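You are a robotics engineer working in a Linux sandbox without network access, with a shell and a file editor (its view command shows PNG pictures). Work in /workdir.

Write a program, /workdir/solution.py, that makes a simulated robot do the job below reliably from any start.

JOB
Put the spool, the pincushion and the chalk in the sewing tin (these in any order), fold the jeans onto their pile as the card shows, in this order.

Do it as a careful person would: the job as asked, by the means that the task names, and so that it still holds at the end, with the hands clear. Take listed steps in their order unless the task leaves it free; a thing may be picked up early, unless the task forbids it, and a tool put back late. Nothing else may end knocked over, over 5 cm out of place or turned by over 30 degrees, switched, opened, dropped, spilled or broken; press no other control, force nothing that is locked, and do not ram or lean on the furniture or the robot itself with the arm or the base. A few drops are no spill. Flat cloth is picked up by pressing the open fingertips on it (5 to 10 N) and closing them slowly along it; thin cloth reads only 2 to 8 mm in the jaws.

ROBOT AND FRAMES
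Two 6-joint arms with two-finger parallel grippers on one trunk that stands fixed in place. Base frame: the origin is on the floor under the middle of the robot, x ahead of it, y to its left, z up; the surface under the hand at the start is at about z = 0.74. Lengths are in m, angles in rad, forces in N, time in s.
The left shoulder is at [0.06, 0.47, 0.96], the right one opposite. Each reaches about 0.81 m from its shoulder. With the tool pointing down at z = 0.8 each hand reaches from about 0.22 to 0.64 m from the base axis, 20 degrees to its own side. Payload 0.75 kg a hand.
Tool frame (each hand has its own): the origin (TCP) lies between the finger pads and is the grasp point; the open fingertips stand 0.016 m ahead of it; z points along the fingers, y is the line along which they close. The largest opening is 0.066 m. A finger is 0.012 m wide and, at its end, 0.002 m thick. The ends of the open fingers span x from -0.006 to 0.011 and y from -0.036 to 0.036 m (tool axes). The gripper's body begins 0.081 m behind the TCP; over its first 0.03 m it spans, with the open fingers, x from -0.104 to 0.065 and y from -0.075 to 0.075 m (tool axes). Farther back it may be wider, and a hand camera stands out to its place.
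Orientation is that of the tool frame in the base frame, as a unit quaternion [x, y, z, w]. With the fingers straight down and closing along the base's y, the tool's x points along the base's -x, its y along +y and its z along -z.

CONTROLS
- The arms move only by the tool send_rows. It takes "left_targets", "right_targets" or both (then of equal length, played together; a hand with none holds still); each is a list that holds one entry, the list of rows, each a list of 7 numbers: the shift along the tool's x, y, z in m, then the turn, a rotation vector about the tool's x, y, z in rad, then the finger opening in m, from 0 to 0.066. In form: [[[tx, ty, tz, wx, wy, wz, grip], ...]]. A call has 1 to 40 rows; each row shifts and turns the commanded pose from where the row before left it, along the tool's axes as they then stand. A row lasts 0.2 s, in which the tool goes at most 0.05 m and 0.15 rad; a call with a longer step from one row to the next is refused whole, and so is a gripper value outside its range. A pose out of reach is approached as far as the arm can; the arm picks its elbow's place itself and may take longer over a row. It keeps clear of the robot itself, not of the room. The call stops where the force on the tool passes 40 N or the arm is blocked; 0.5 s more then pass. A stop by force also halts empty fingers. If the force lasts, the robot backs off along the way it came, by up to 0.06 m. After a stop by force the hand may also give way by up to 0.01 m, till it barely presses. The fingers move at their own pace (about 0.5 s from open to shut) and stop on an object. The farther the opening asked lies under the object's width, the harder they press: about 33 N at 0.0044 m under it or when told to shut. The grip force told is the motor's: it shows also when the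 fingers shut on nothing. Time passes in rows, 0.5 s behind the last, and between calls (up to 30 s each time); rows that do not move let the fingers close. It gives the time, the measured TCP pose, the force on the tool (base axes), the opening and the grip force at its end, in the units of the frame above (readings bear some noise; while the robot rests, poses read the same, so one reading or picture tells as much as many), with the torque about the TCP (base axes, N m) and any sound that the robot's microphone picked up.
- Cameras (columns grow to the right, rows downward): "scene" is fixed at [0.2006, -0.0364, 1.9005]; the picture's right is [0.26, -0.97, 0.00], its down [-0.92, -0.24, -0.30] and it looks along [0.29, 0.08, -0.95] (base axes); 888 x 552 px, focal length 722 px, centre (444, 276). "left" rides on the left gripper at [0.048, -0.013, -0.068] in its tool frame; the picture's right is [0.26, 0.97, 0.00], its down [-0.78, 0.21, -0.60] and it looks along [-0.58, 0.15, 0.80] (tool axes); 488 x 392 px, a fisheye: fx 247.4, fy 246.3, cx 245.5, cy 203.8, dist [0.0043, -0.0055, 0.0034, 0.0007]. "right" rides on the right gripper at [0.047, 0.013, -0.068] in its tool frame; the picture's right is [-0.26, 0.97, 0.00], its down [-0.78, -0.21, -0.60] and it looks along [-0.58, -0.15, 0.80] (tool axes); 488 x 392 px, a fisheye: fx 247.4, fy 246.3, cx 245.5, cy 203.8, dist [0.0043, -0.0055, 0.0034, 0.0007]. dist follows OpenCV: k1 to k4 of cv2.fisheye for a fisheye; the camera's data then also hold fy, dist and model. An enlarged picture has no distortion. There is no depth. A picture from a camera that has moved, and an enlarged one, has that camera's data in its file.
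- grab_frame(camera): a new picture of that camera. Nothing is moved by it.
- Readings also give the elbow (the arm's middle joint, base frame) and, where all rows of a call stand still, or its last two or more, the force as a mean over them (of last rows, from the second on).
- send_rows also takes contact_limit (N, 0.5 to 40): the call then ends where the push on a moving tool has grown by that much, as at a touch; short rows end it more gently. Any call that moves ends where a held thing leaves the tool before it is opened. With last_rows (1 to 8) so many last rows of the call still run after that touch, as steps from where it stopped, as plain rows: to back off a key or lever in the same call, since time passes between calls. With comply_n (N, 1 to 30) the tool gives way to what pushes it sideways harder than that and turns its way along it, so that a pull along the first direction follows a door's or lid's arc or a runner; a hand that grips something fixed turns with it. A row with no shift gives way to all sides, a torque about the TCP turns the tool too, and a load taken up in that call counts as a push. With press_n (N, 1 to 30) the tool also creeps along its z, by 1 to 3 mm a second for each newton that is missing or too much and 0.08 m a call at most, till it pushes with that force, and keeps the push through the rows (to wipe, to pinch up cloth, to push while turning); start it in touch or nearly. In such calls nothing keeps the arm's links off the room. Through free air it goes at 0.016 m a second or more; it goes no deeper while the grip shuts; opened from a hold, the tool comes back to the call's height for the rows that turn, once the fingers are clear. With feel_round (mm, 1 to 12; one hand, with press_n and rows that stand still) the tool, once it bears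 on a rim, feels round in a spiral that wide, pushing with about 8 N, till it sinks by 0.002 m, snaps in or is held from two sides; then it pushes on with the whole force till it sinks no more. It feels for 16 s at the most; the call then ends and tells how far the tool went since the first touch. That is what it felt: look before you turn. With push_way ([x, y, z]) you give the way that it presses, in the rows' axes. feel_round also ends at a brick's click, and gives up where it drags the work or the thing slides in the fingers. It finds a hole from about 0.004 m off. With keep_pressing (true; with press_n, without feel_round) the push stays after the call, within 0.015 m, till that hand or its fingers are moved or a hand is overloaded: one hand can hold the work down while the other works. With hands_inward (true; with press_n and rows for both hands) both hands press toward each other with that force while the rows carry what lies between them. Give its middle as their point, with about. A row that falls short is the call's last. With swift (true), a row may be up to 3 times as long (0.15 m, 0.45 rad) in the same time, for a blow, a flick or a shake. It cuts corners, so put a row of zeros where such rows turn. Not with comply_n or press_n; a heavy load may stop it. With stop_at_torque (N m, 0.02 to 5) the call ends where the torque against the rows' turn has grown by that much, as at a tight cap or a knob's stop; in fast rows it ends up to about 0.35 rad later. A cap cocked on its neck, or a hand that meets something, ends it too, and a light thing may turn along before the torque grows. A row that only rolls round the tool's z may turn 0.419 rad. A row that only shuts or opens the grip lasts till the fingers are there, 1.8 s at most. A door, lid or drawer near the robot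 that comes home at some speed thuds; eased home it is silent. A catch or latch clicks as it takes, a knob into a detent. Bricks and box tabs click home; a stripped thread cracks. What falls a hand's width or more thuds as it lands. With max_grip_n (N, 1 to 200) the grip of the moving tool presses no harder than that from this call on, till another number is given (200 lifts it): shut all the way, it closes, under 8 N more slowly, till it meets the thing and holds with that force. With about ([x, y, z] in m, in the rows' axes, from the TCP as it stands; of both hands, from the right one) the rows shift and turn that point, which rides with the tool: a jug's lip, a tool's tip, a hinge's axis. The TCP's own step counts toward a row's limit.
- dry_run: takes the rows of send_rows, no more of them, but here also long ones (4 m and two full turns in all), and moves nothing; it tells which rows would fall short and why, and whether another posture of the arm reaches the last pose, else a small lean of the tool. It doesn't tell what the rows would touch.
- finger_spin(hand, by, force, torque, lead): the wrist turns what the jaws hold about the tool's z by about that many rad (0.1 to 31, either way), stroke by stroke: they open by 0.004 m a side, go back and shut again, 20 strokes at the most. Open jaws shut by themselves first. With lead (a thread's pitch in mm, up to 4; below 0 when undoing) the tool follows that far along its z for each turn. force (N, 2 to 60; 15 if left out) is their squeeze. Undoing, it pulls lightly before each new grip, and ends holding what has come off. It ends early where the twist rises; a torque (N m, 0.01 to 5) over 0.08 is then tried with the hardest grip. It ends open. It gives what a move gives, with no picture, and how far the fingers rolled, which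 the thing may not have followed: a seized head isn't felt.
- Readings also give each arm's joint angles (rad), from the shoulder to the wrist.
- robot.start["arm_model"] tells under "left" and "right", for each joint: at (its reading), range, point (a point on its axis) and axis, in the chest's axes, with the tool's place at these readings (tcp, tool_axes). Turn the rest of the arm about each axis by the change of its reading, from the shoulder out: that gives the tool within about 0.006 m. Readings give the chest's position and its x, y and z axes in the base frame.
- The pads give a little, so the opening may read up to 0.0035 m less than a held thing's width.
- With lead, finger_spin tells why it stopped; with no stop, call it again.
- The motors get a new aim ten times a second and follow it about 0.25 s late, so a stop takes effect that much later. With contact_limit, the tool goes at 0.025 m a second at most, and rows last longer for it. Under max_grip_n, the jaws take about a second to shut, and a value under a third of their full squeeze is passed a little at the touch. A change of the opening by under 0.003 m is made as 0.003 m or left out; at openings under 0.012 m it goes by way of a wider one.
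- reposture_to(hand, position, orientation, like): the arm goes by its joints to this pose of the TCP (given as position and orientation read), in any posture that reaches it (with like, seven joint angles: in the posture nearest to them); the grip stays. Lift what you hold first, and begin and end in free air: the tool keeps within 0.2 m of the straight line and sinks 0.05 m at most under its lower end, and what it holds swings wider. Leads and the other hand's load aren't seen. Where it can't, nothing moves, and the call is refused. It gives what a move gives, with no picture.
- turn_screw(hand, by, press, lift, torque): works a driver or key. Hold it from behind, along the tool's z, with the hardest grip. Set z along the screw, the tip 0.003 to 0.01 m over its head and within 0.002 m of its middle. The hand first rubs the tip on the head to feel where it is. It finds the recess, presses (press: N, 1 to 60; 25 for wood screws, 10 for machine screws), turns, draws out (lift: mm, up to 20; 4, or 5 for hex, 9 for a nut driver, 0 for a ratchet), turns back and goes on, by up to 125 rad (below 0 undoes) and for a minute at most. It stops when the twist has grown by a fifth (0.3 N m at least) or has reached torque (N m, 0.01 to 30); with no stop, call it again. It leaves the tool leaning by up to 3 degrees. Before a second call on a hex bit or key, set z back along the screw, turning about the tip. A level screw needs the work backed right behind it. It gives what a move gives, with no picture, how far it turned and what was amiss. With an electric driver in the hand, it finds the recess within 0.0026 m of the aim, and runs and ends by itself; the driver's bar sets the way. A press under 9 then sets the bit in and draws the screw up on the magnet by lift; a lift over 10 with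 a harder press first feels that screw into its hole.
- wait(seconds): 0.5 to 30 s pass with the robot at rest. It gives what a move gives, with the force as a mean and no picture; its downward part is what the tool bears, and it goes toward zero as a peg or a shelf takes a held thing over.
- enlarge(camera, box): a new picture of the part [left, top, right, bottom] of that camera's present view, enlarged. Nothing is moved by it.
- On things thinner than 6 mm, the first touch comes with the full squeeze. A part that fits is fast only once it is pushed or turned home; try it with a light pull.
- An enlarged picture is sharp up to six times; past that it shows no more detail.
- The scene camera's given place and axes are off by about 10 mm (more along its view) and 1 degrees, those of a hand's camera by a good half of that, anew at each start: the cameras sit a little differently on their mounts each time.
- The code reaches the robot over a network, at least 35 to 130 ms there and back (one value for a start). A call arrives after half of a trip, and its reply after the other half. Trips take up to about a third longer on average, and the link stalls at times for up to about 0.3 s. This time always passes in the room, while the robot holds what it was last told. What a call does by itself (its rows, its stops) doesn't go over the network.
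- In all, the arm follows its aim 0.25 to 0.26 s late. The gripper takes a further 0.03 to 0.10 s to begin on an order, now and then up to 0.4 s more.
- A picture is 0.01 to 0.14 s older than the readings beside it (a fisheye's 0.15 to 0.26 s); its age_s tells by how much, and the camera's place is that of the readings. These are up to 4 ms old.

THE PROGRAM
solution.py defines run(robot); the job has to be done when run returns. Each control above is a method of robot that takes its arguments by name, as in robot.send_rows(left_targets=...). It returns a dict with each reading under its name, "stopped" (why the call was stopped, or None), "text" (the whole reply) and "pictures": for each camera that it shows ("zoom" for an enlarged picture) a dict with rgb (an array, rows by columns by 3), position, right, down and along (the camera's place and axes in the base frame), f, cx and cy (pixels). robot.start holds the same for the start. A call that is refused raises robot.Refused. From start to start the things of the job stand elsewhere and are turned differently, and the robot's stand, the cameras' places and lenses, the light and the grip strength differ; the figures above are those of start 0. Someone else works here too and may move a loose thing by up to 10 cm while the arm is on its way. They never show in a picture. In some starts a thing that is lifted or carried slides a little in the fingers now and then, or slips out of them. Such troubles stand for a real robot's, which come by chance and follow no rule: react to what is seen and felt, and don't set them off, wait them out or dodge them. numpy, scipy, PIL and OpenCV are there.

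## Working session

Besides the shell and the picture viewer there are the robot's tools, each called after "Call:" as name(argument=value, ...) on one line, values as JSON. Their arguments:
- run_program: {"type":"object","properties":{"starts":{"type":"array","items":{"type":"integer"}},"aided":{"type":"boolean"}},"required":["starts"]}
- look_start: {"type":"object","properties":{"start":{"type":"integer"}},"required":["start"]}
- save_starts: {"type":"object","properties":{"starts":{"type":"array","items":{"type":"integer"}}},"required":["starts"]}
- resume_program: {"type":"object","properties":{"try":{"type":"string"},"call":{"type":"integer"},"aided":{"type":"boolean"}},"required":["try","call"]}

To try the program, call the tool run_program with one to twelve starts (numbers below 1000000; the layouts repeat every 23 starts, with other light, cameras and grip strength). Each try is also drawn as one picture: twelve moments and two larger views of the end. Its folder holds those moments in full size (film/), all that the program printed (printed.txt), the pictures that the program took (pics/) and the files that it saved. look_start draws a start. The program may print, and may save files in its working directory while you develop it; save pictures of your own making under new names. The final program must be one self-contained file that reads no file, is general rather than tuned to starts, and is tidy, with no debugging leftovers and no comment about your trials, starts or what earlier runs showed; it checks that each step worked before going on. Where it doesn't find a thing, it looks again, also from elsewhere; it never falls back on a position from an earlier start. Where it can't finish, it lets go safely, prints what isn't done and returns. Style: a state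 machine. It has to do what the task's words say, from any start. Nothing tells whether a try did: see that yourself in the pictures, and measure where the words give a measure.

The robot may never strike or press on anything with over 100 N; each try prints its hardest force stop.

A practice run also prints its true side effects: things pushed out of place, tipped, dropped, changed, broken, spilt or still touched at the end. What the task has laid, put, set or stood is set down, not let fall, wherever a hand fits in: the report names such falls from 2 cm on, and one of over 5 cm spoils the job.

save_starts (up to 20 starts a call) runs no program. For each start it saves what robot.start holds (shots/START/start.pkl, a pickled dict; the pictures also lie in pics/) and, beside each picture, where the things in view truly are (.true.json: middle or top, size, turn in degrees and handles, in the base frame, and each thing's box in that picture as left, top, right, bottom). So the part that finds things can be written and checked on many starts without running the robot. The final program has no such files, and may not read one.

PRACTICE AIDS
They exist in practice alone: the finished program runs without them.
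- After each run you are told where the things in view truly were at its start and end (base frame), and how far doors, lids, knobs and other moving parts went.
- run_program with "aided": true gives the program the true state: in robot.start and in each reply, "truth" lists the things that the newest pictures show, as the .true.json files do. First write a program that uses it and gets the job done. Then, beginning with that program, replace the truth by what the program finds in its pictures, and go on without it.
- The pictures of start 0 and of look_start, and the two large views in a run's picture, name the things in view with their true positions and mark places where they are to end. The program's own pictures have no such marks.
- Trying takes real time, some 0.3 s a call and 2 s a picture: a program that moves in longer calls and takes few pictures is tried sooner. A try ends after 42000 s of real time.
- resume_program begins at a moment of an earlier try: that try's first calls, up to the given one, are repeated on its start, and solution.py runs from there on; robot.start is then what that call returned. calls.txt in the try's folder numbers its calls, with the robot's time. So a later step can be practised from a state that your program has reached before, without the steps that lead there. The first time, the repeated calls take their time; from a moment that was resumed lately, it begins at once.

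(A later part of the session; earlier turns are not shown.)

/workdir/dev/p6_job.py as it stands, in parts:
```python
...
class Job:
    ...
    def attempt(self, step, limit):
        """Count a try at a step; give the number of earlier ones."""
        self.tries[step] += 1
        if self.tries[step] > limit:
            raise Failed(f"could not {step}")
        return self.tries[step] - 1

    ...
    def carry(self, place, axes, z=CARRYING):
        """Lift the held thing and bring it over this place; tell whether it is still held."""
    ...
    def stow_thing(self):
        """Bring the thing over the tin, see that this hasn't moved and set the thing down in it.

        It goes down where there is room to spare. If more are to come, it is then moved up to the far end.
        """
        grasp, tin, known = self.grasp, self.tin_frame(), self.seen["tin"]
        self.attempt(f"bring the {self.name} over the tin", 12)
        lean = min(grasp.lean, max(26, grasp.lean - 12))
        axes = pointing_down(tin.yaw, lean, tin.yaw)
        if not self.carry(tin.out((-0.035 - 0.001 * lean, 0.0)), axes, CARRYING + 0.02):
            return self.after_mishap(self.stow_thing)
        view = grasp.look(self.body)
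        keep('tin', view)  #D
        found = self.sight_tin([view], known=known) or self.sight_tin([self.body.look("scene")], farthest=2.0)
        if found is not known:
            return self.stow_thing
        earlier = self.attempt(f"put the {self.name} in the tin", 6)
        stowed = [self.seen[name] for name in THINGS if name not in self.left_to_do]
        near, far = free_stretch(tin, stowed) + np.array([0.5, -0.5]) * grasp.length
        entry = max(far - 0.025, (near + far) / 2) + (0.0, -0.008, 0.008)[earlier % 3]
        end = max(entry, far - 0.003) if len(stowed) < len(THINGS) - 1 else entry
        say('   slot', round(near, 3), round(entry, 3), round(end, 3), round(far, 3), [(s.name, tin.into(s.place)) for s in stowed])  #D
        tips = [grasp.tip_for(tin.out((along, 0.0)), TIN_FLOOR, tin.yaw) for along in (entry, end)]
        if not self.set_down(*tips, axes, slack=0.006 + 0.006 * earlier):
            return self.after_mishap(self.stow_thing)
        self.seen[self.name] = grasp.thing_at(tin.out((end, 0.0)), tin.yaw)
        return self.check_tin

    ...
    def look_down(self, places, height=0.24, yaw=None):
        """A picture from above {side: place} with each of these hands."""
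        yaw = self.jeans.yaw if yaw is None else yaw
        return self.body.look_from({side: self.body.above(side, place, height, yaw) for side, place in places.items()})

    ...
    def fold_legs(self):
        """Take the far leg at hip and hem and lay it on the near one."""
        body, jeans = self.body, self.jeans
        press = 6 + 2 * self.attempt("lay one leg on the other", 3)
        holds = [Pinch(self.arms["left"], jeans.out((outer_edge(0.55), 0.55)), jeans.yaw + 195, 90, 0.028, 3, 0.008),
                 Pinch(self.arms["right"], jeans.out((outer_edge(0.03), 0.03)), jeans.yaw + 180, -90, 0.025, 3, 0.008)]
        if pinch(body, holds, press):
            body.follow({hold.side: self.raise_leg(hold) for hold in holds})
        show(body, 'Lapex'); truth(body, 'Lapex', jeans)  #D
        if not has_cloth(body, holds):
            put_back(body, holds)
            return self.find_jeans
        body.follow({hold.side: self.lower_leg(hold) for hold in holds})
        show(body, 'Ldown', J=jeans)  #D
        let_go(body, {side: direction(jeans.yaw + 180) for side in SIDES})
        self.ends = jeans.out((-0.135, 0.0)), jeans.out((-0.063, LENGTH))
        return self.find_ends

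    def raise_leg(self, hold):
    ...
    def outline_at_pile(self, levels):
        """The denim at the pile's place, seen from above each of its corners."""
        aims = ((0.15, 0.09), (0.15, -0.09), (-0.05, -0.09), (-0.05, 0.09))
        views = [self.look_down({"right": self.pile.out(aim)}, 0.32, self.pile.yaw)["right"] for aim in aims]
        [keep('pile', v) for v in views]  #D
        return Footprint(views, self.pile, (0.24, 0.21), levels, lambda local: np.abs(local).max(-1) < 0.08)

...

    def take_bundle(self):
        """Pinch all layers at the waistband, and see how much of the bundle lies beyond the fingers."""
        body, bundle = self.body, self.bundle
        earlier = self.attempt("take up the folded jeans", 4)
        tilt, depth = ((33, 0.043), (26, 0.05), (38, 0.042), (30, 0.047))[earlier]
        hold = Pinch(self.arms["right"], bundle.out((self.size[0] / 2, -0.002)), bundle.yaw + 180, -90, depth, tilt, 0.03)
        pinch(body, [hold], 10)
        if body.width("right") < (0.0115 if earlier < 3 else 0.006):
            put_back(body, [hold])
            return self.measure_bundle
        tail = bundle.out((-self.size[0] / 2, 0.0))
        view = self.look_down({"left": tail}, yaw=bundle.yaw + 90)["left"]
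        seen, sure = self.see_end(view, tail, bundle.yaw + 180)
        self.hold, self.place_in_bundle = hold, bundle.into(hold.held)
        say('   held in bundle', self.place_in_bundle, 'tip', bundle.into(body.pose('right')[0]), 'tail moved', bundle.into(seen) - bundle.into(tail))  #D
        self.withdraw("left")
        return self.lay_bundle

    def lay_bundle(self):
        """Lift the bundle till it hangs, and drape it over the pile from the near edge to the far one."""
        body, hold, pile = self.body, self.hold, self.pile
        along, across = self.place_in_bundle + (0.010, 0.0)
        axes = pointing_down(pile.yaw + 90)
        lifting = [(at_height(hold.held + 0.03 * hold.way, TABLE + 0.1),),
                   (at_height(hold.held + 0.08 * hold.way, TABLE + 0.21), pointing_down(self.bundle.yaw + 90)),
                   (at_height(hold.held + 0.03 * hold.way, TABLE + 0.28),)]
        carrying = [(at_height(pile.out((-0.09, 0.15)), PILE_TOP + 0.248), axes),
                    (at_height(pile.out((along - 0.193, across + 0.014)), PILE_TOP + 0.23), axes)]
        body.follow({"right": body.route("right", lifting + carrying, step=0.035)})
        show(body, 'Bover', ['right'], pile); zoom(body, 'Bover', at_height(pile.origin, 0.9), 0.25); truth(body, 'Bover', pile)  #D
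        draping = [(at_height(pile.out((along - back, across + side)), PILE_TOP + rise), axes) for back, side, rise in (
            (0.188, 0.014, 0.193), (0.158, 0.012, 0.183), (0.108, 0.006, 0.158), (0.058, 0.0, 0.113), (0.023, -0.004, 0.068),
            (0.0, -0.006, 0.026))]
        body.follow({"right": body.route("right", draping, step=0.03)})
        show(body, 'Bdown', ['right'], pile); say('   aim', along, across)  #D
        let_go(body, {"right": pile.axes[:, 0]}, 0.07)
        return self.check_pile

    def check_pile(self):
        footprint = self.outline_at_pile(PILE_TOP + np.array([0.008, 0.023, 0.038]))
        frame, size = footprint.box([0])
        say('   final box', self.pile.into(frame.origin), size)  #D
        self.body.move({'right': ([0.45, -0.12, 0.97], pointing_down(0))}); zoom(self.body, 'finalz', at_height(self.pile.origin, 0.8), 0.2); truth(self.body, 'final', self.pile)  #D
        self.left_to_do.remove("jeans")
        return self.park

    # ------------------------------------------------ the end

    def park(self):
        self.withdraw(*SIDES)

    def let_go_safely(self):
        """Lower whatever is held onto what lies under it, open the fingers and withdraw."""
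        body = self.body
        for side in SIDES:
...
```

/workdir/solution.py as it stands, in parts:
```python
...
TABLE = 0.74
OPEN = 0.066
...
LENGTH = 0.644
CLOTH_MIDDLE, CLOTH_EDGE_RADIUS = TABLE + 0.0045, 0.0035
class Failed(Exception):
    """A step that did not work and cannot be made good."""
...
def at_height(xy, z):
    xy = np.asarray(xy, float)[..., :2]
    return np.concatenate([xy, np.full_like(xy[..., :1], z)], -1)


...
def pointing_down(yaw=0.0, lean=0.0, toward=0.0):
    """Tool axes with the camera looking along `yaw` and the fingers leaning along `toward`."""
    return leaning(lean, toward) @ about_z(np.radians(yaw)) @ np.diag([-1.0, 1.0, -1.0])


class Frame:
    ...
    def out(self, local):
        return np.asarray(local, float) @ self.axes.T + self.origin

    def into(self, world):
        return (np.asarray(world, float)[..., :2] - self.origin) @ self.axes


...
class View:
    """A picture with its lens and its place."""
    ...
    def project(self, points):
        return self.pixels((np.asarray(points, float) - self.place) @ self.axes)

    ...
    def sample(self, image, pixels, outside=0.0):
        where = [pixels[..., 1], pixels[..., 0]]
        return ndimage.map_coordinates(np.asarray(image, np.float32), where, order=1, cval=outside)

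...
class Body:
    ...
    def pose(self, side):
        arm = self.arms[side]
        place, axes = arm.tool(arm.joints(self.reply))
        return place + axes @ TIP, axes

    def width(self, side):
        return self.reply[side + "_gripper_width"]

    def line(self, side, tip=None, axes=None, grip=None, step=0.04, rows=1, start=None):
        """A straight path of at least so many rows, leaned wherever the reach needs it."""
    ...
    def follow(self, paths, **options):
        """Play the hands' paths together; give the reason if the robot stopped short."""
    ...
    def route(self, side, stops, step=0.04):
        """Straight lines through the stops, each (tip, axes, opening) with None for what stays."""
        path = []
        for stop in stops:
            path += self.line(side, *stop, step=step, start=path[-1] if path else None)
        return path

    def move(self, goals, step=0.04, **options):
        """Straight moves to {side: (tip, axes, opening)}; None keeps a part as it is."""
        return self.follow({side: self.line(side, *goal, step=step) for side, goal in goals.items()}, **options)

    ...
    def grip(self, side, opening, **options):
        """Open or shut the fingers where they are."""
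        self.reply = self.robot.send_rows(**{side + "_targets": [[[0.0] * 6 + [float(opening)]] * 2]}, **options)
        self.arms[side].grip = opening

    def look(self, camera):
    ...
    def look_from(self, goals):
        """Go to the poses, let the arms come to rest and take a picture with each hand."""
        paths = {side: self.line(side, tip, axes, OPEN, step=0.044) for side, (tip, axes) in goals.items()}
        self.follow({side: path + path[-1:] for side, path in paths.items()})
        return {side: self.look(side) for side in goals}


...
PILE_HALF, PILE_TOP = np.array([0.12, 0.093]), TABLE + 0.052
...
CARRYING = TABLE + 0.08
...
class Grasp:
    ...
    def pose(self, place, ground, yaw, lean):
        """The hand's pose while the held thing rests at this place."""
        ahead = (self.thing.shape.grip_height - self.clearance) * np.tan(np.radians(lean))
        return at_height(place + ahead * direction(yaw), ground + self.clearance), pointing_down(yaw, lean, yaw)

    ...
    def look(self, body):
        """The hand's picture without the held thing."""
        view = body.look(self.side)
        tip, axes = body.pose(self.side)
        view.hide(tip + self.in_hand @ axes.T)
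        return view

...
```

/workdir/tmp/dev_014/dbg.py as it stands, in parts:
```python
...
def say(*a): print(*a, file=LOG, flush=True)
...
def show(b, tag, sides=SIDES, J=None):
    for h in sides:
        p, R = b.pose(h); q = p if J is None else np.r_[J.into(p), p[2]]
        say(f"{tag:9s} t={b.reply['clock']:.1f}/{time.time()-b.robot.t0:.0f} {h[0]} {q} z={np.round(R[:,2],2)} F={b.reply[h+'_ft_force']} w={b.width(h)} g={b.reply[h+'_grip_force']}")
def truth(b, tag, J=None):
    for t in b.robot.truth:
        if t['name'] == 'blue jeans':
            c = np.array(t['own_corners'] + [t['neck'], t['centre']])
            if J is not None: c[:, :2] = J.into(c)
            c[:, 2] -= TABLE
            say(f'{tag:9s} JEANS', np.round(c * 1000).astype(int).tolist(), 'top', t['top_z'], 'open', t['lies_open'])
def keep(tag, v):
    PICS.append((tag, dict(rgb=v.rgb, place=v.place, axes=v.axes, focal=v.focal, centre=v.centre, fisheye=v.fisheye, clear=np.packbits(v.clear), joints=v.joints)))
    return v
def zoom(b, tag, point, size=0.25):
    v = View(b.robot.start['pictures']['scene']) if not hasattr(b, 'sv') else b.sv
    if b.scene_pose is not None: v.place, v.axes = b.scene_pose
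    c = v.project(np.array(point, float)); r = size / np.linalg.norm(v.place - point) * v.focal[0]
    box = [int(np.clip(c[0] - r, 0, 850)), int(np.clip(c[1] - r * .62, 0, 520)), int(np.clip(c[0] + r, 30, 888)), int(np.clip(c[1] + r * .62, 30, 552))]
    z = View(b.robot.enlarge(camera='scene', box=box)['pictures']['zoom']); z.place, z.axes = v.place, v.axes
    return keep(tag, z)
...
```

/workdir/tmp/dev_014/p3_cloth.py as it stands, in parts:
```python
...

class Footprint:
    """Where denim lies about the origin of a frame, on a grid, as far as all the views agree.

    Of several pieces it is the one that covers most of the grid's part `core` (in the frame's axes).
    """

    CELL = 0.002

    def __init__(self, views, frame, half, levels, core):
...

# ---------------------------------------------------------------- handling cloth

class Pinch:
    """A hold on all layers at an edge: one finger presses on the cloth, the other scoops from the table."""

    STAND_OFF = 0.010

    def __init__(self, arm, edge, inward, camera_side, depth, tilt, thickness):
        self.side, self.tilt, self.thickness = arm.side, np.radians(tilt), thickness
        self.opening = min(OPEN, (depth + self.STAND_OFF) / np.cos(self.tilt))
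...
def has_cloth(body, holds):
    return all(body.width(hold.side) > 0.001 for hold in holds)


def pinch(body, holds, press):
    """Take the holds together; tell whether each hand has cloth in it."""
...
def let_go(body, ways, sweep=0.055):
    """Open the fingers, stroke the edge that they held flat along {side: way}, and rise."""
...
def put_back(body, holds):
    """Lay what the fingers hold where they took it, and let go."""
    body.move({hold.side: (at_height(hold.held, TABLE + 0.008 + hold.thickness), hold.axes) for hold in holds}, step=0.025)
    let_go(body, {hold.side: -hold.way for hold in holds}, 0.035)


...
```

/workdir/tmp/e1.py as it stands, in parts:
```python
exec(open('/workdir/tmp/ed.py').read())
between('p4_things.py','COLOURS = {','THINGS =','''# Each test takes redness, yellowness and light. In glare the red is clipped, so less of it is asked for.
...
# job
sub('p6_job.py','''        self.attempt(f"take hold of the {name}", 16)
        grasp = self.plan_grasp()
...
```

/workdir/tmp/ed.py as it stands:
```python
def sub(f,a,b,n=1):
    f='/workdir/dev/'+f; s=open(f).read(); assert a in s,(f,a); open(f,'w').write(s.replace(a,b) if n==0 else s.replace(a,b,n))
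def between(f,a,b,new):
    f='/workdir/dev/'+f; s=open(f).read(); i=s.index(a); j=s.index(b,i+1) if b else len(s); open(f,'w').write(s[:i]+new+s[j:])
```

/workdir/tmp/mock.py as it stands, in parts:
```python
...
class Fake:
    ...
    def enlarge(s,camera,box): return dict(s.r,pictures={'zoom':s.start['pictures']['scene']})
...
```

```bash
cd /workdir && cat > tmp/e2.py <<'E'
exec(open('/workdir/tmp/ed.py').read())
sub('p6_job.py','''        if not self.carry(tin.out((-0.035 - 0.001 * lean, 0.0)), axes, CARRYING + 0.02):
''','''        lookout = tin.out((0.04 * (self.tries["see the tin"] % 3) - 0.035 - 0.001 * lean, 0.0))
        if not self.carry(lookout, axes, CARRYING + 0.02):
''')
sub('p6_job.py','''        if found is not known:
            return self.stow_thing
''','''        if found is None:
            self.attempt("see the tin", 6)
        if found is not known:
            return self.stow_thing
''')
sub('p3_cloth.py','''class Footprint:''','''def denim_share(views, places):
    """At what share of these places on the table the views show denim, as far as they show them."""
    votes = []
    for view in views:
        pixels = view.project(at_height(places, CLOTH_MIDDLE))
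        seen = view.sample(view.clear & (view.light > 25), pixels) > 0.99
        votes += list(view.sample(view.blueness, pixels)[seen] > 0.01)
    return float(np.mean(votes)) if votes else 0.0


class Footprint:''')
sub('p6_job.py','''        self.ends = jeans.out((-0.135, 0.0)), jeans.out((-0.063, LENGTH))
        return self.find_ends
''','''        return self.check_legs

    def check_legs(self):
        """See that the far leg has left its place, at the hip and at the hem."""
        jeans = self.jeans
        views = self.look_down({"left": jeans.out((0.02, 0.53)), "right": jeans.out((0.02, 0.1))})
        for side, v in (("left", 0.52), ("right", 0.08)):
            places = jeans.out(np.mgrid[0.07:0.16:0.01, v - 0.07:v + 0.07:0.01].reshape(2, -1).T)
            keep('legs', views[side]); say('   far leg', side, denim_share([views[side]], places))  #D
            if denim_share([views[side]], places) > 0.2:
                return self.find_jeans
        self.ends = jeans.out((-0.135, 0.0)), jeans.out((-0.063, LENGTH))
        return self.find_ends
''')
between('p6_job.py','    def take_bundle(','    # ------------------------------------------------ the end','''    def take_bundle(self):
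        """Pinch all layers at the waistband and lift the bundle till it hangs."""
        body, bundle = self.body, self.bundle
        earlier = self.attempt("take up the folded jeans", 4)
        tilt, depth = ((33, 0.043), (26, 0.05), (38, 0.042), (30, 0.047))[earlier]
        hold = Pinch(self.arms["right"], bundle.out((self.size[0] / 2, -0.002)), bundle.yaw + 180, -90, depth, tilt, 0.03)
        pinch(body, [hold], 10)
        if body.width("right") < (0.0115 if earlier < 3 else 0.006):
            put_back(body, [hold])
            return self.measure_bundle
        self.hold = hold
        say('   held in bundle', bundle.into(hold.held), 'tip', bundle.into(body.pose('right')[0]), 'tail moved [0. 0.]')  #D
        lifting = [(at_height(hold.held + 0.03 * hold.way, TABLE + 0.1),),
                   (at_height(hold.held + 0.08 * hold.way, TABLE + 0.21), pointing_down(bundle.yaw + 90)),
                   (at_height(hold.held + 0.03 * hold.way, TABLE + 0.28),)]
        body.follow({"right": body.route("right", lifting, step=0.035)})
        show(body, 'Blift', ['right'])  #D
        if not has_cloth(body, [hold]):
            body.grip("right", OPEN)
            return self.measure_bundle
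        return self.lay_bundle

    def lay_bundle(self):
        """Carry the hanging bundle to the pile, and drape it from the near edge to the far one."""
        body, pile = self.body, self.pile
        along, across = self.bundle.into(self.hold.held) + (0.0055, 0.0)
        axes = pointing_down(pile.yaw + 90)
        carrying = [(at_height(pile.out((-0.09, 0.15)), PILE_TOP + 0.248), axes),
                    (at_height(pile.out((along - 0.193, across + 0.014)), PILE_TOP + 0.23), axes)]
        draping = [(at_height(pile.out((along - back, across + side)), PILE_TOP + rise), axes) for back, side, rise in DRAPE]
        for stops, step in ((carrying, 0.035), (draping, 0.03)):
            if body.follow({"right": body.route("right", stops, step=step)}) or not has_cloth(body, [self.hold]):
                raise Failed("the folded jeans did not get onto the pile")
            if stops is carrying: show(body, 'Bover', ['right'], pile); zoom(body, 'Bover', at_height(pile.origin, 0.9), 0.25); truth(body, 'Bover', pile)  #D
        show(body, 'Bdown', ['right'], pile); say('   aim', along, across)  #D
        let_go(body, {"right": pile.axes[:, 0]}, 0.07)
        return self.check_pile

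    def check_pile(self):
        """See that the jeans keep within the pile's edges as the card asks."""
        box = self.outline_at_pile(PILE_TOP + np.array([0.008, 0.023, 0.038])).box([0])
        if box is None:
            raise Failed("the pile is not where it was")
        frame, size = box
        overhang = np.max(np.abs(self.pile.into(frame.origin)) + size / 2 - PILE_HALF)
        say('   final box', self.pile.into(frame.origin), size, 'overhang', overhang)  #D
        dev_final(self)  #D
        if overhang > EDGE_TOLERANCE:
            raise Failed(f"the jeans lie {1000 * overhang:.0f} mm over the pile's edge")
        self.left_to_do.remove("jeans")
        return self.park

''')
sub('p3_cloth.py','''# ---------------------------------------------------------------- handling cloth

''','''# ---------------------------------------------------------------- handling cloth

EDGE_TOLERANCE = 0.019                       # as the card gives it
# The hand's way while it drapes the hanging bundle: how far short of its end, to the side, and over the pile.
DRAPE = ((0.188, 0.014, 0.193), (0.158, 0.012, 0.183), (0.108, 0.006, 0.158), (0.058, 0.0, 0.113),
         (0.023, -0.004, 0.068), (0.0, -0.006, 0.026))


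''')
E
python3 tmp/e2.py && cat >> dev/dbg.py <<'E'
PAT = False
def dev_side(job, tag):
    b, P = job.body, job.pile
    b.move({'right': (at_height(P.out((0.0, 0.2)), 0.95), pointing_down(P.yaw - 90, 30, P.yaw - 90), OPEN)})
    keep(tag, b.look_from({'right': (at_height(P.out((0.0, 0.17)), 0.775), pointing_down(P.yaw - 90, 30, P.yaw - 90))})['right'])
    z = b.robot.enlarge(camera='right', box=[70, 170, 400, 392])['pictures']['zoom']; keep(tag + 'z', View(z))
    b.move({'right': (at_height(P.out((0.0, 0.2)), 0.95),)})
    b.move({'right': ([0.3, -0.7, 1.0], pointing_down(-40))}); zoom(b, tag + 's', at_height(P.origin, 0.8), 0.2); truth(b, tag, P)
def dev_final(job):
    b, P = job.body, job.pile
    dev_side(job, 'final')
    if not PAT: return
    for spot_ in ((0.1, -0.015), (0.1, 0.03), (0.1, 0.07), (-0.1, 0.06), (-0.1, 0.0), (-0.1, -0.06), (0.0, 0.0)):
        p = P.out(spot_)
        b.move({'right': (at_height(p, PILE_TOP + 0.09), pointing_down(P.yaw), 0.03)})
        b.move({'right': (at_height(p, PILE_TOP + 0.055), pointing_down(P.yaw), 0.03)})
        b.follow({'right': b.line('right', rows=8)}, press_n=2); z1 = b.pose('right')[0][2]
        b.follow({'right': b.line('right', rows=10)}, press_n=12); z2 = b.pose('right')[0][2]
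        say('   pat', spot_, round((z1 - PILE_TOP) * 1000), round((z2 - PILE_TOP) * 1000), b.reply['right_ft_force'])
        b.move({'right': (at_height(p, PILE_TOP + 0.12),)}); b.look('right'); truth(b, 'pat', P)
    dev_side(job, 'patted')
E
cat tmp/mock.py | head -50; python3 build.py dev PAT=True && python3 -m pyflakes solution.py 2>&1 | head
```

```text
"""mock.py starts : kinematic smoke test of the cloth states of solution.py (no cloth, no vision)"""
import sys,pickle,json,glob,os
os.chdir('/workdir'); exec(open('tmp/gaps.py').read().split("if __name__")[0]); TRUTH={int(n):{**truth(int(n)+23),**truth(n)} for n in sys.argv[1].split(',')}
os.makedirs('/tmp/mock',exist_ok=True); os.chdir('/tmp/mock')
G={}; exec(open('/workdir/solution.py').read(),G); globals().update({k:G[k] for k in ('np','Arm','turn','SIDES','Frame','View','heading')})
class Fake:
    class Refused(Exception): pass
    def __init__(s,n):
        s.start=pickle.load(open(f'/workdir/shots/{n}/start.pkl','rb')); s.r=dict(s.start); s.arms={h:Arm(h,s.start) for h in SIDES}
        s.pose={h:a.forward(a.joints(s.start)) for h,a in s.arms.items()}; s.t=0; s.r['text']=''; s.r['stopped']=None; s.thick=0.005
    def send_rows(s,**kw):
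        s.r=dict(s.r)
        for h in SIDES:
            if h+'_targets' not in kw: continue
            rows=kw[h+'_targets'][0]; assert len(rows)<=40; p,R=s.pose[h]
            for r in rows:
                assert np.linalg.norm(r[:3])<=0.05 and np.linalg.norm(r[3:6])<=0.15 and 0<=r[6]<=0.066,r
                p=p+R@r[:3]; R=R@turn(r[3:6]); q=s.arms[h].inverse(p,R)
                if np.linalg.norm(s.arms[h].forward(q)[0]-p)>0.003 or q[4]>2.2 or abs(q[5])>3.1 or abs(q[3])>3.1: print('  bad pose',h,np.round(p,3),np.round(q,2))
            s.pose[h]=p,R; m=-G['OUTWARD'][h]; q=q*[m,1,1,m,1,m]; s.r[h+'_joint angles']=[q[0],q[1],0,*q[2:]]; s.r[h+'_gripper_width']=max(s.thick,rows[-1][6]); s.r[h+'_ft_force']=[0,0,0]
        s.t+=0.5+0.2*len(rows); s.r['clock']=s.t
        return s.r
    def grab_frame(s,camera): return s.r
    def enlarge(s,camera,box): return dict(s.r,pictures={'zoom':s.start['pictures']['scene']})
Job=G['Job']
for n,T in TRUTH.items():
    f=Fake(n); c=np.array(T['blue jeans']['own_corners'])[:,:2]; P=T.get('folded jeans',dict(centre=[0.41,-0.48],yaw=-90)); tin=T['sewing tin']
    def cal(job):
        job.jeans=Frame((c[0]+c[1])/2,heading(c[1]-c[0])); job.pile=Frame(P['centre'],P['yaw']+90); job.left_to_do=['jeans']
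        job.seen['tin']=G['Sighting']('tin',G['SHAPES']['tin'][0],Frame(tin['centre'],tin['yaw']+90),0.74); job.withdraw(*SIDES); return job.find_jeans
    Job.calibrate=cal; G['find_spread']=lambda v,g:(g,1.0); G['near_seam_shift']=lambda *a:0.0
    G['Footprint'].end=lambda s:(s.frame.origin,s.frame.yaw,0.12)
    def box(s,*a): f.thick=0.014; return s.frame,np.array([0.235,0.18])
    G['Footprint'].box=box
    G['run'](f); L=open('log.txt').read(); print(n,'time',round(f.t),L[L.index('Traceback'):][:1500] if 'Traceback' in L else 'ok'); G['LOG']=open('log.txt','w')
python3.13: No module named pyflakes
```

```bash
cd /workdir && sed -i "s/G\['near_seam_shift'\]=lambda \*a:0.0/G['near_seam_shift']=lambda *a:0.0; G['denim_share']=lambda *a:0.0/; s/def enlarge(s,camera,box)/def enlarge(s,camera,box=None)/" tmp/mock.py && python3 tmp/mock.py 2,13,18,21 2>&1 | tail -20
```

```text
2 time 170 ok
13 time 170 ok
18 time 170 ok
21 time 171 ok
```

Call:
run_program(starts=[9,7,21,18,2,13,4,5,6,12,15,17], aided=true)

```text
start 9: the program ran to its end; ended at 344 s after 262 calls; force stops 0; side effects: none; picture: runs/015_start9/film.png
truly, at the start (base frame, m): spool middle [0.719, 0.279, 0.76], turned 6.0 degrees; sewing tin top [0.454, 0.423, 0.744], turned 174.0 degrees; pincushion middle [0.664, -0.418, 0.757], turned 123.0 degrees; chalk middle [0.587, 0.427, 0.75], turned 76.0 degrees; blue jeans middle [0.402, -0.038, 0.744], its own corners (two of the hem, then the upper outer ends) [[0.201, -0.349, 0.749], [0.576, -0.365, 0.749], [0.543, 0.281, 0.748], [0.292, 0.291, 0.751]], the middle of its top edge [0.415, 0.287, 0.742], 100% lying open; folded jeans middle [0.388, -0.543, 0.779], turned -70.0 degrees; folded jeans middle [0.377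, -0.541, 0.753], turned -73.0 degrees; sewing tin middle [0.454, 0.423, 0.757], turned 174.0 degrees
truly, at the end (base frame, m): spool middle [0.452, 0.41, 0.764], turned -72.0 degrees; sewing tin top [0.45, 0.422, 0.744], turned 176.0 degrees; pincushion middle [0.456, 0.467, 0.761], turned 110.0 degrees; chalk middle [0.449, 0.365, 0.754], turned -94.0 degrees; blue jeans middle [0.399, -0.545, 0.805], its own corners (two of the hem, then the upper outer ends) [[0.364, -0.61, 0.818], [0.336, -0.623, 0.807], [0.515, -0.529, 0.818], [0.505, -0.546, 0.829]], the middle of its top edge [0.48, -0.427, 0.808], 24% lying open; folded jeans middle [0.388, -0.543, 0.779], turned -70.0 degrees; folded jeans middle [0.377, -0.541, 0.753], turned -73.0 degrees; sewing tin middle [0.45, 0.422, 0.757], turned 176.0 degrees

start 7: the program ran to its end; ended at 339 s after 269 calls; force stops 1, the hardest at 49 N; side effects: none; picture: runs/015_start7/film.png
truly, at the start (base frame, m): spool middle [0.6, 0.322, 0.76], turned -35.0 degrees; sewing tin top [0.38, 0.47, 0.744], turned -90.0 degrees; pincushion middle [0.559, -0.502, 0.757], turned -132.0 degrees; chalk middle [0.632, 0.473, 0.75], turned 89.0 degrees; blue jeans middle [0.392, 0.057, 0.744], its own corners (two of the hem, then the upper outer ends) [[0.185, -0.25, 0.749], [0.56, -0.273, 0.749], [0.539, 0.373, 0.748], [0.288, 0.388, 0.751]], the middle of its top edge [0.412, 0.382, 0.742], 100% lying open; sewing tin middle [0.38, 0.47, 0.757], turned -90.0 degrees
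truly, at the end (base frame, m): spool middle [0.441, 0.467, 0.764], turned -21.0 degrees; sewing tin top [0.381, 0.468, 0.744], turned -90.0 degrees; pincushion middle [0.332, 0.469, 0.761], turned -9.0 degrees; chalk middle [0.394, 0.469, 0.754], turned -1.0 degrees; blue jeans middle [0.373, -0.383, 0.805], its own corners (two of the hem, then the upper outer ends) [[0.316, -0.467, 0.813], [0.297, -0.44, 0.806], [0.488, -0.391, 0.815], [0.475, -0.415, 0.823]], the middle of its top edge [0.482, -0.291, 0.812], 25% lying open; folded jeans middle [0.374, -0.386, 0.779], turned -87.0 degrees; sewing tin middle [0.381, 0.468, 0.757], turned -90.0 degrees; folded jeans middle [0.366, -0.377, 0.753], turned -90.0 degrees

start 21: the program ran to its end; ended at 327 s after 257 calls; force stops 0; side effects: none; picture: runs/015_start21/film.png
truly, at the start (base frame, m): spool middle [0.577, 0.436, 0.76], turned 135.0 degrees; sewing tin top [0.43, 0.47, 0.744], turned -90.0 degrees; pincushion middle [0.653, -0.475, 0.757], turned -27.0 degrees; chalk middle [0.728, 0.518, 0.75], turned 100.0 degrees; blue jeans middle [0.446, 0.044, 0.744], its own corners (two of the hem, then the upper outer ends) [[0.243, -0.266, 0.749], [0.618, -0.284, 0.749], [0.589, 0.362, 0.748], [0.338, 0.374, 0.751]], the middle of its top edge [0.462, 0.369, 0.742], 100% lying open; sewing tin middle [0.43, 0.47, 0.757], turned -90.0 degrees
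truly, at the end (base frame, m): spool middle [0.494, 0.472, 0.764], turned 138.0 degrees; sewing tin top [0.431, 0.471, 0.744], turned -90.0 degrees; pincushion middle [0.399, 0.473, 0.761], turned 73.0 degrees; chalk middle [0.462, 0.469, 0.754], turned 90.0 degrees; blue jeans middle [0.379, -0.402, 0.805], its own corners (two of the hem, then the upper outer ends) [[0.313, -0.436, 0.817], [0.286, -0.449, 0.809], [0.492, -0.443, 0.814], [0.477, -0.443, 0.83]], the middle of its top edge [0.507, -0.327, 0.807], 24% lying open; folded jeans middle [0.382, -0.401, 0.779], turned -95.0 degrees; folded jeans middle [0.378, -0.395, 0.753], turned -98.0 degrees; sewing tin middle [0.431, 0.471, 0.757], turned -90.0 degrees

start 18: the program ran to its end; ended at 367 s after 276 calls; force stops 0; side effects: none; picture: runs/015_start18/film.png
truly, at the start (base frame, m): spool middle [0.613, 0.401, 0.76], turned 99.0 degrees; sewing tin top [0.43, 0.37, 0.744], turned -90.0 degrees; pincushion middle [0.723, -0.34, 0.757], turned -164.0 degrees; chalk middle [0.603, 0.325, 0.75], turned 178.0 degrees; blue jeans middle [0.434, -0.06, 0.744], its own corners (two of the hem, then the upper outer ends) [[0.249, -0.381, 0.749], [0.624, -0.378, 0.749], [0.559, 0.265, 0.748], [0.307, 0.263, 0.751]], the middle of its top edge [0.431, 0.265, 0.742], 100% lying open; sewing tin middle [0.43, 0.37, 0.757], turned -90.0 degrees; folded jeans middle [0.401, -0.532, 0.779], turned -106.0 degrees; folded jeans middle [0.398, -0.528, 0.753], turned -108.0 degrees
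truly, at the end (base frame, m): spool middle [0.492, 0.37, 0.764], turned 105.0 degrees; sewing tin top [0.43, 0.374, 0.744], turned -91.0 degrees; pincushion middle [0.382, 0.373, 0.761], turned -78.0 degrees; chalk middle [0.448, 0.375, 0.754], turned 179.0 degrees; blue jeans middle [0.397, -0.536, 0.805], its own corners (two of the hem, then the upper outer ends) [[0.325, -0.561, 0.815], [0.299, -0.56, 0.807], [0.5, -0.592, 0.817], [0.485, -0.594, 0.83]], the middle of its top edge [0.534, -0.484, 0.807], 24% lying open; folded jeans middle [0.401, -0.532, 0.779], turned -106.0 degrees; folded jeans middle [0.398, -0.528, 0.753], turned -108.0 degrees; sewing tin middle [0.43, 0.374, 0.757], turned -91.0 degrees

start 2: the program ran to its end; ended at 347 s after 263 calls; force stops 0; side effects: none; picture: runs/015_start2/film.png
truly, at the start (base frame, m): spool middle [0.599, 0.504, 0.76], turned -101.0 degrees; sewing tin top [0.38, 0.42, 0.744], turned -90.0 degrees; pincushion middle [0.686, -0.435, 0.757], turned -50.0 degrees; chalk middle [0.707, 0.311, 0.75], turned -4.0 degrees; blue jeans middle [0.42, -0.003, 0.744], its own corners (two of the hem, then the upper outer ends) [[0.232, -0.323, 0.749], [0.608, -0.323, 0.749], [0.547, 0.321, 0.748], [0.296, 0.321, 0.751]], the middle of its top edge [0.42, 0.322, 0.742], 100% lying open; folded jeans middle [0.383, -0.462, 0.779], turned -88.0 degrees; sewing tin middle [0.38, 0.42, 0.757], turned -90.0 degrees; folded jeans middle [0.377, -0.453, 0.753], turned -91.0 degrees
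truly, at the end (base frame, m): spool middle [0.449, 0.418, 0.764], turned -102.0 degrees; sewing tin top [0.384, 0.42, 0.744], turned -90.0 degrees; pincushion middle [0.34, 0.419, 0.761], turned 41.0 degrees; chalk middle [0.398, 0.418, 0.754], turned 0.0 degrees; blue jeans middle [0.383, -0.463, 0.805], its own corners (two of the hem, then the upper outer ends) [[0.323, -0.531, 0.812], [0.303, -0.542, 0.801], [0.5, -0.483, 0.819], [0.485, -0.481, 0.834]], the middle of its top edge [0.497, -0.362, 0.803], 25% lying open; folded jeans middle [0.383, -0.462, 0.779], turned -89.0 degrees; folded jeans middle [0.377, -0.453, 0.753], turned -91.0 degrees; sewing tin middle [0.384, 0.42, 0.757], turned -90.0 degrees

start 13: the program ran to its end; ended at 348 s after 281 calls; force stops 1, the hardest at 53 N; side effects: none; picture: runs/015_start13/film.png
truly, at the start (base frame, m): spool middle [0.712, 0.314, 0.76], turned 145.0 degrees; sewing tin top [0.43, 0.42, 0.744], turned -90.0 degrees; pincushion middle [0.582, -0.417, 0.757], turned -112.0 degrees; chalk middle [0.626, 0.365, 0.75], turned -20.0 degrees; blue jeans middle [0.428, -0.002, 0.744], its own corners (two of the hem, then the upper outer ends) [[0.249, -0.327, 0.749], [0.624, -0.316, 0.749], [0.546, 0.326, 0.748], [0.295, 0.318, 0.751]], the middle of its top edge [0.419, 0.323, 0.742], 100% lying open; folded jeans middle [0.395, -0.502, 0.779], turned -79.0 degrees; folded jeans middle [0.384, -0.498, 0.753], turned -82.0 degrees; sewing tin middle [0.43, 0.42, 0.757], turned -90.0 degrees
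truly, at the end (base frame, m): spool middle [0.443, 0.417, 0.764], turned 159.0 degrees; sewing tin top [0.432, 0.42, 0.744], turned -90.0 degrees; blue jeans middle [0.403, -0.506, 0.805], its own corners (two of the hem, then the upper outer ends) [[0.356, -0.559, 0.816], [0.33, -0.574, 0.806], [0.518, -0.509, 0.817], [0.505, -0.523, 0.83]], the middle of its top edge [0.5, -0.402, 0.808], 23% lying open; folded jeans middle [0.395, -0.502, 0.779], turned -79.0 degrees; folded jeans middle [0.384, -0.498, 0.753], turned -82.0 degrees; sewing tin middle [0.432, 0.42, 0.757], turned -90.0 degrees

start 4: the program ran to its end; ended at 329 s after 255 calls; force stops 0; side effects: none; picture: runs/015_start4/film.png
truly, at the start (base frame, m): spool middle [0.655, 0.477, 0.76], turned 40.0 degrees; sewing tin top [0.43, 0.37, 0.744], turned -90.0 degrees; pincushion middle [0.642, -0.464, 0.757], turned 20.0 degrees; chalk middle [0.621, 0.296, 0.75], turned -97.0 degrees; blue jeans middle [0.469, -0.036, 0.744], its own corners (two of the hem, then the upper outer ends) [[0.271, -0.349, 0.749], [0.646, -0.361, 0.749], [0.603, 0.284, 0.747], [0.356, 0.292, 0.751]], the middle of its top edge [0.479, 0.289, 0.742], 100% lying open; sewing tin middle [0.43, 0.37, 0.757], turned -90.0 degrees
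truly, at the end (base frame, m): spool middle [0.454, 0.369, 0.764], turned 40.0 degrees; pincushion middle [0.389, 0.368, 0.761], turned 112.0 degrees; chalk middle [0.494, 0.369, 0.754], turned -90.0 degrees; blue jeans middle [0.439, -0.516, 0.804], its own corners (two of the hem, then the upper outer ends) [[0.366, -0.573, 0.817], [0.34, -0.575, 0.805], [0.54, -0.567, 0.821], [0.537, -0.554, 0.833]], the middle of its top edge [0.57, -0.45, 0.798], 25% lying open; folded jeans middle [0.436, -0.511, 0.779], turned -101.0 degrees; folded jeans middle [0.433, -0.508, 0.753], turned -104.0 degrees; sewing tin middle [0.43, 0.37, 0.757], turned -90.0 degrees

start 5: the program ran to its end; ended at 324 s after 253 calls; force stops 0; side effects: none; picture: runs/015_start5/film.png
truly, at the start (base frame, m): spool middle [0.558, 0.435, 0.76], turned -76.0 degrees; sewing tin top [0.43, 0.47, 0.744], turned -90.0 degrees; pincushion middle [0.716, -0.302, 0.757], turned 96.0 degrees; chalk middle [0.651, 0.449, 0.75], turned 43.0 degrees; blue jeans middle [0.443, 0.038, 0.744], its own corners (two of the hem, then the upper outer ends) [[0.253, -0.28, 0.749], [0.628, -0.283, 0.749], [0.573, 0.361, 0.748], [0.321, 0.363, 0.751]], the middle of its top edge [0.445, 0.363, 0.742], 100% lying open; sewing tin middle [0.43, 0.47, 0.757], turned -90.0 degrees
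truly, at the end (base frame, m): spool middle [0.491, 0.469, 0.764], turned -72.0 degrees; pincushion middle [0.387, 0.47, 0.761], turned -178.0 degrees; chalk middle [0.447, 0.47, 0.754], turned 0.0 degrees; blue jeans middle [0.417, -0.423, 0.805], its own corners (two of the hem, then the upper outer ends) [[0.354, -0.482, 0.816], [0.327, -0.488, 0.813], [0.55, -0.433, 0.789], [0.547, -0.419, 0.814]], the middle of its top edge [0.53, -0.314, 0.774], 25% lying open; folded jeans middle [0.398, -0.424, 0.779], turned -80.0 degrees; folded jeans middle [0.388, -0.42, 0.753], turned -82.0 degrees; sewing tin middle [0.431, 0.47, 0.757], turned -90.0 degrees
Stopped: the jeans lie 32 mm over the pile's edge. Not done: jeans.

start 6: the program ran to its end; ended at 334 s after 260 calls; force stops 0; side effects: none; picture: runs/015_start6/film.png
truly, at the start (base frame, m): spool middle [0.647, 0.383, 0.76], turned 155.0 degrees; sewing tin top [0.43, 0.37, 0.744], turned -90.0 degrees; pincushion middle [0.671, -0.43, 0.757], turned 5.0 degrees; chalk middle [0.567, 0.447, 0.75], turned 80.0 degrees; blue jeans middle [0.464, -0.041, 0.744], its own corners (two of the hem, then the upper outer ends) [[0.262, -0.352, 0.749], [0.637, -0.369, 0.749], [0.606, 0.277, 0.748], [0.355, 0.288, 0.751]], the middle of its top edge [0.479, 0.284, 0.742], 100% lying open; sewing tin middle [0.43, 0.37, 0.757], turned -90.0 degrees; folded jeans middle [0.387, -0.513, 0.779], turned -96.0 degrees; folded jeans middle [0.384, -0.508, 0.753], turned -99.0 degrees
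truly, at the end (base frame, m): spool middle [0.437, 0.373, 0.764], turned 167.0 degrees; sewing tin top [0.43, 0.375, 0.744], turned -90.0 degrees; pincushion middle [0.384, 0.374, 0.761], turned 85.0 degrees; chalk middle [0.481, 0.375, 0.754], turned 0.0 degrees; blue jeans middle [0.39, -0.513, 0.805], its own corners (two of the hem, then the upper outer ends) [[0.332, -0.568, 0.818], [0.299, -0.579, 0.803], [0.501, -0.55, 0.818], [0.489, -0.543, 0.83]], the middle of its top edge [0.514, -0.427, 0.802], 25% lying open; folded jeans middle [0.387, -0.513, 0.779], turned -96.0 degrees; folded jeans middle [0.384, -0.508, 0.753], turned -99.0 degrees; sewing tin middle [0.43, 0.375, 0.757], turned -90.0 degrees

start 12: the program ran to its end; ended at 329 s after 260 calls; force stops 0; side effects: none; picture: runs/015_start12/film.png
truly, at the start (base frame, m): spool middle [0.588, 0.584, 0.76], turned 158.0 degrees; sewing tin top [0.43, 0.47, 0.744], turned -90.0 degrees; pincushion middle [0.689, -0.399, 0.757], turned 163.0 degrees; chalk middle [0.684, 0.404, 0.75], turned 78.0 degrees; blue jeans middle [0.435, 0.044, 0.744], its own corners (two of the hem, then the upper outer ends) [[0.248, -0.276, 0.749], [0.624, -0.275, 0.749], [0.561, 0.369, 0.748], [0.31, 0.367, 0.751]], the middle of its top edge [0.434, 0.369, 0.742], 100% lying open; sewing tin middle [0.43, 0.47, 0.757], turned -90.0 degrees
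truly, at the end (base frame, m): spool middle [0.491, 0.469, 0.764], turned 154.0 degrees; sewing tin top [0.43, 0.47, 0.744], turned -90.0 degrees; pincushion middle [0.391, 0.469, 0.761], turned -102.0 degrees; chalk middle [0.455, 0.47, 0.754], turned 90.0 degrees; blue jeans middle [0.419, -0.416, 0.805], its own corners (two of the hem, then the upper outer ends) [[0.352, -0.45, 0.816], [0.325, -0.453, 0.806], [0.528, -0.462, 0.817], [0.514, -0.464, 0.831]], the middle of its top edge [0.551, -0.35, 0.809], 24% lying open; folded jeans middle [0.42, -0.415, 0.779], turned -99.0 degrees; folded jeans middle [0.417, -0.412, 0.753], turned -102.0 degrees; sewing tin middle [0.43, 0.47, 0.757], turned -90.0 degrees

start 15: the program ran to its end; ended at 338 s after 272 calls; force stops 0; side effects: none; picture: runs/015_start15/film.png
truly, at the start (base frame, m): spool middle [0.579, 0.482, 0.76], turned 132.0 degrees; sewing tin top [0.43, 0.47, 0.744], turned -90.0 degrees; pincushion middle [0.603, -0.41, 0.757], turned -29.0 degrees; chalk middle [0.673, 0.344, 0.75], turned 84.0 degrees; blue jeans middle [0.47, 0.047, 0.744], its own corners (two of the hem, then the upper outer ends) [[0.282, -0.272, 0.749], [0.658, -0.272, 0.749], [0.597, 0.372, 0.748], [0.346, 0.371, 0.751]], the middle of its top edge [0.47, 0.372, 0.742], 100% lying open; sewing tin middle [0.43, 0.47, 0.757], turned -90.0 degrees
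truly, at the end (base frame, m): spool middle [0.497, 0.47, 0.764], turned 134.0 degrees; sewing tin top [0.432, 0.47, 0.744], turned -90.0 degrees; pincushion middle [0.396, 0.471, 0.761], turned 11.0 degrees; chalk middle [0.464, 0.47, 0.754], turned 94.0 degrees; blue jeans middle [0.413, -0.416, 0.805], its own corners (two of the hem, then the upper outer ends) [[0.346, -0.45, 0.814], [0.312, -0.462, 0.807], [0.519, -0.463, 0.818], [0.513, -0.448, 0.832]], the middle of its top edge [0.539, -0.341, 0.798], 24% lying open; folded jeans middle [0.412, -0.412, 0.779], turned -100.0 degrees; folded jeans middle [0.409, -0.409, 0.753], turned -102.0 degrees; sewing tin middle [0.432, 0.47, 0.757], turned -90.0 degrees

start 17: the program ran to its end; ended at 318 s after 254 calls; force stops 0; side effects: none; picture: runs/015_start17/film.png
truly, at the start (base frame, m): spool middle [0.57, 0.444, 0.76], turned 84.0 degrees; sewing tin top [0.38, 0.42, 0.744], turned -90.0 degrees; pincushion middle [0.658, -0.428, 0.757], turned -5.0 degrees; chalk middle [0.571, 0.372, 0.75], turned -139.0 degrees; blue jeans middle [0.444, 0.011, 0.744], its own corners (two of the hem, then the upper outer ends) [[0.264, -0.313, 0.749], [0.639, -0.304, 0.749], [0.564, 0.338, 0.748], [0.313, 0.332, 0.751]], the middle of its top edge [0.437, 0.336, 0.742], 100% lying open; folded jeans middle [0.405, -0.49, 0.779], turned -86.0 degrees; folded jeans middle [0.396, -0.48, 0.753], turned -89.0 degrees; sewing tin middle [0.38, 0.42, 0.757], turned -90.0 degrees
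truly, at the end (base frame, m): spool middle [0.439, 0.42, 0.764], turned 84.0 degrees; sewing tin top [0.38, 0.424, 0.744], turned -92.0 degrees; pincushion middle [0.328, 0.423, 0.761], turned 81.0 degrees; chalk middle [0.393, 0.423, 0.754], turned 178.0 degrees; blue jeans middle [0.407, -0.489, 0.805], its own corners (two of the hem, then the upper outer ends) [[0.362, -0.545, 0.816], [0.336, -0.555, 0.81], [0.513, -0.503, 0.818], [0.499, -0.513, 0.829]], the middle of its top edge [0.508, -0.394, 0.807], 24% lying open; folded jeans middle [0.405, -0.49, 0.779], turned -86.0 degrees; sewing tin middle [0.38, 0.424, 0.757], turned -92.0 degrees; folded jeans middle [0.396, -0.48, 0.753], turned -89.0 degrees
```

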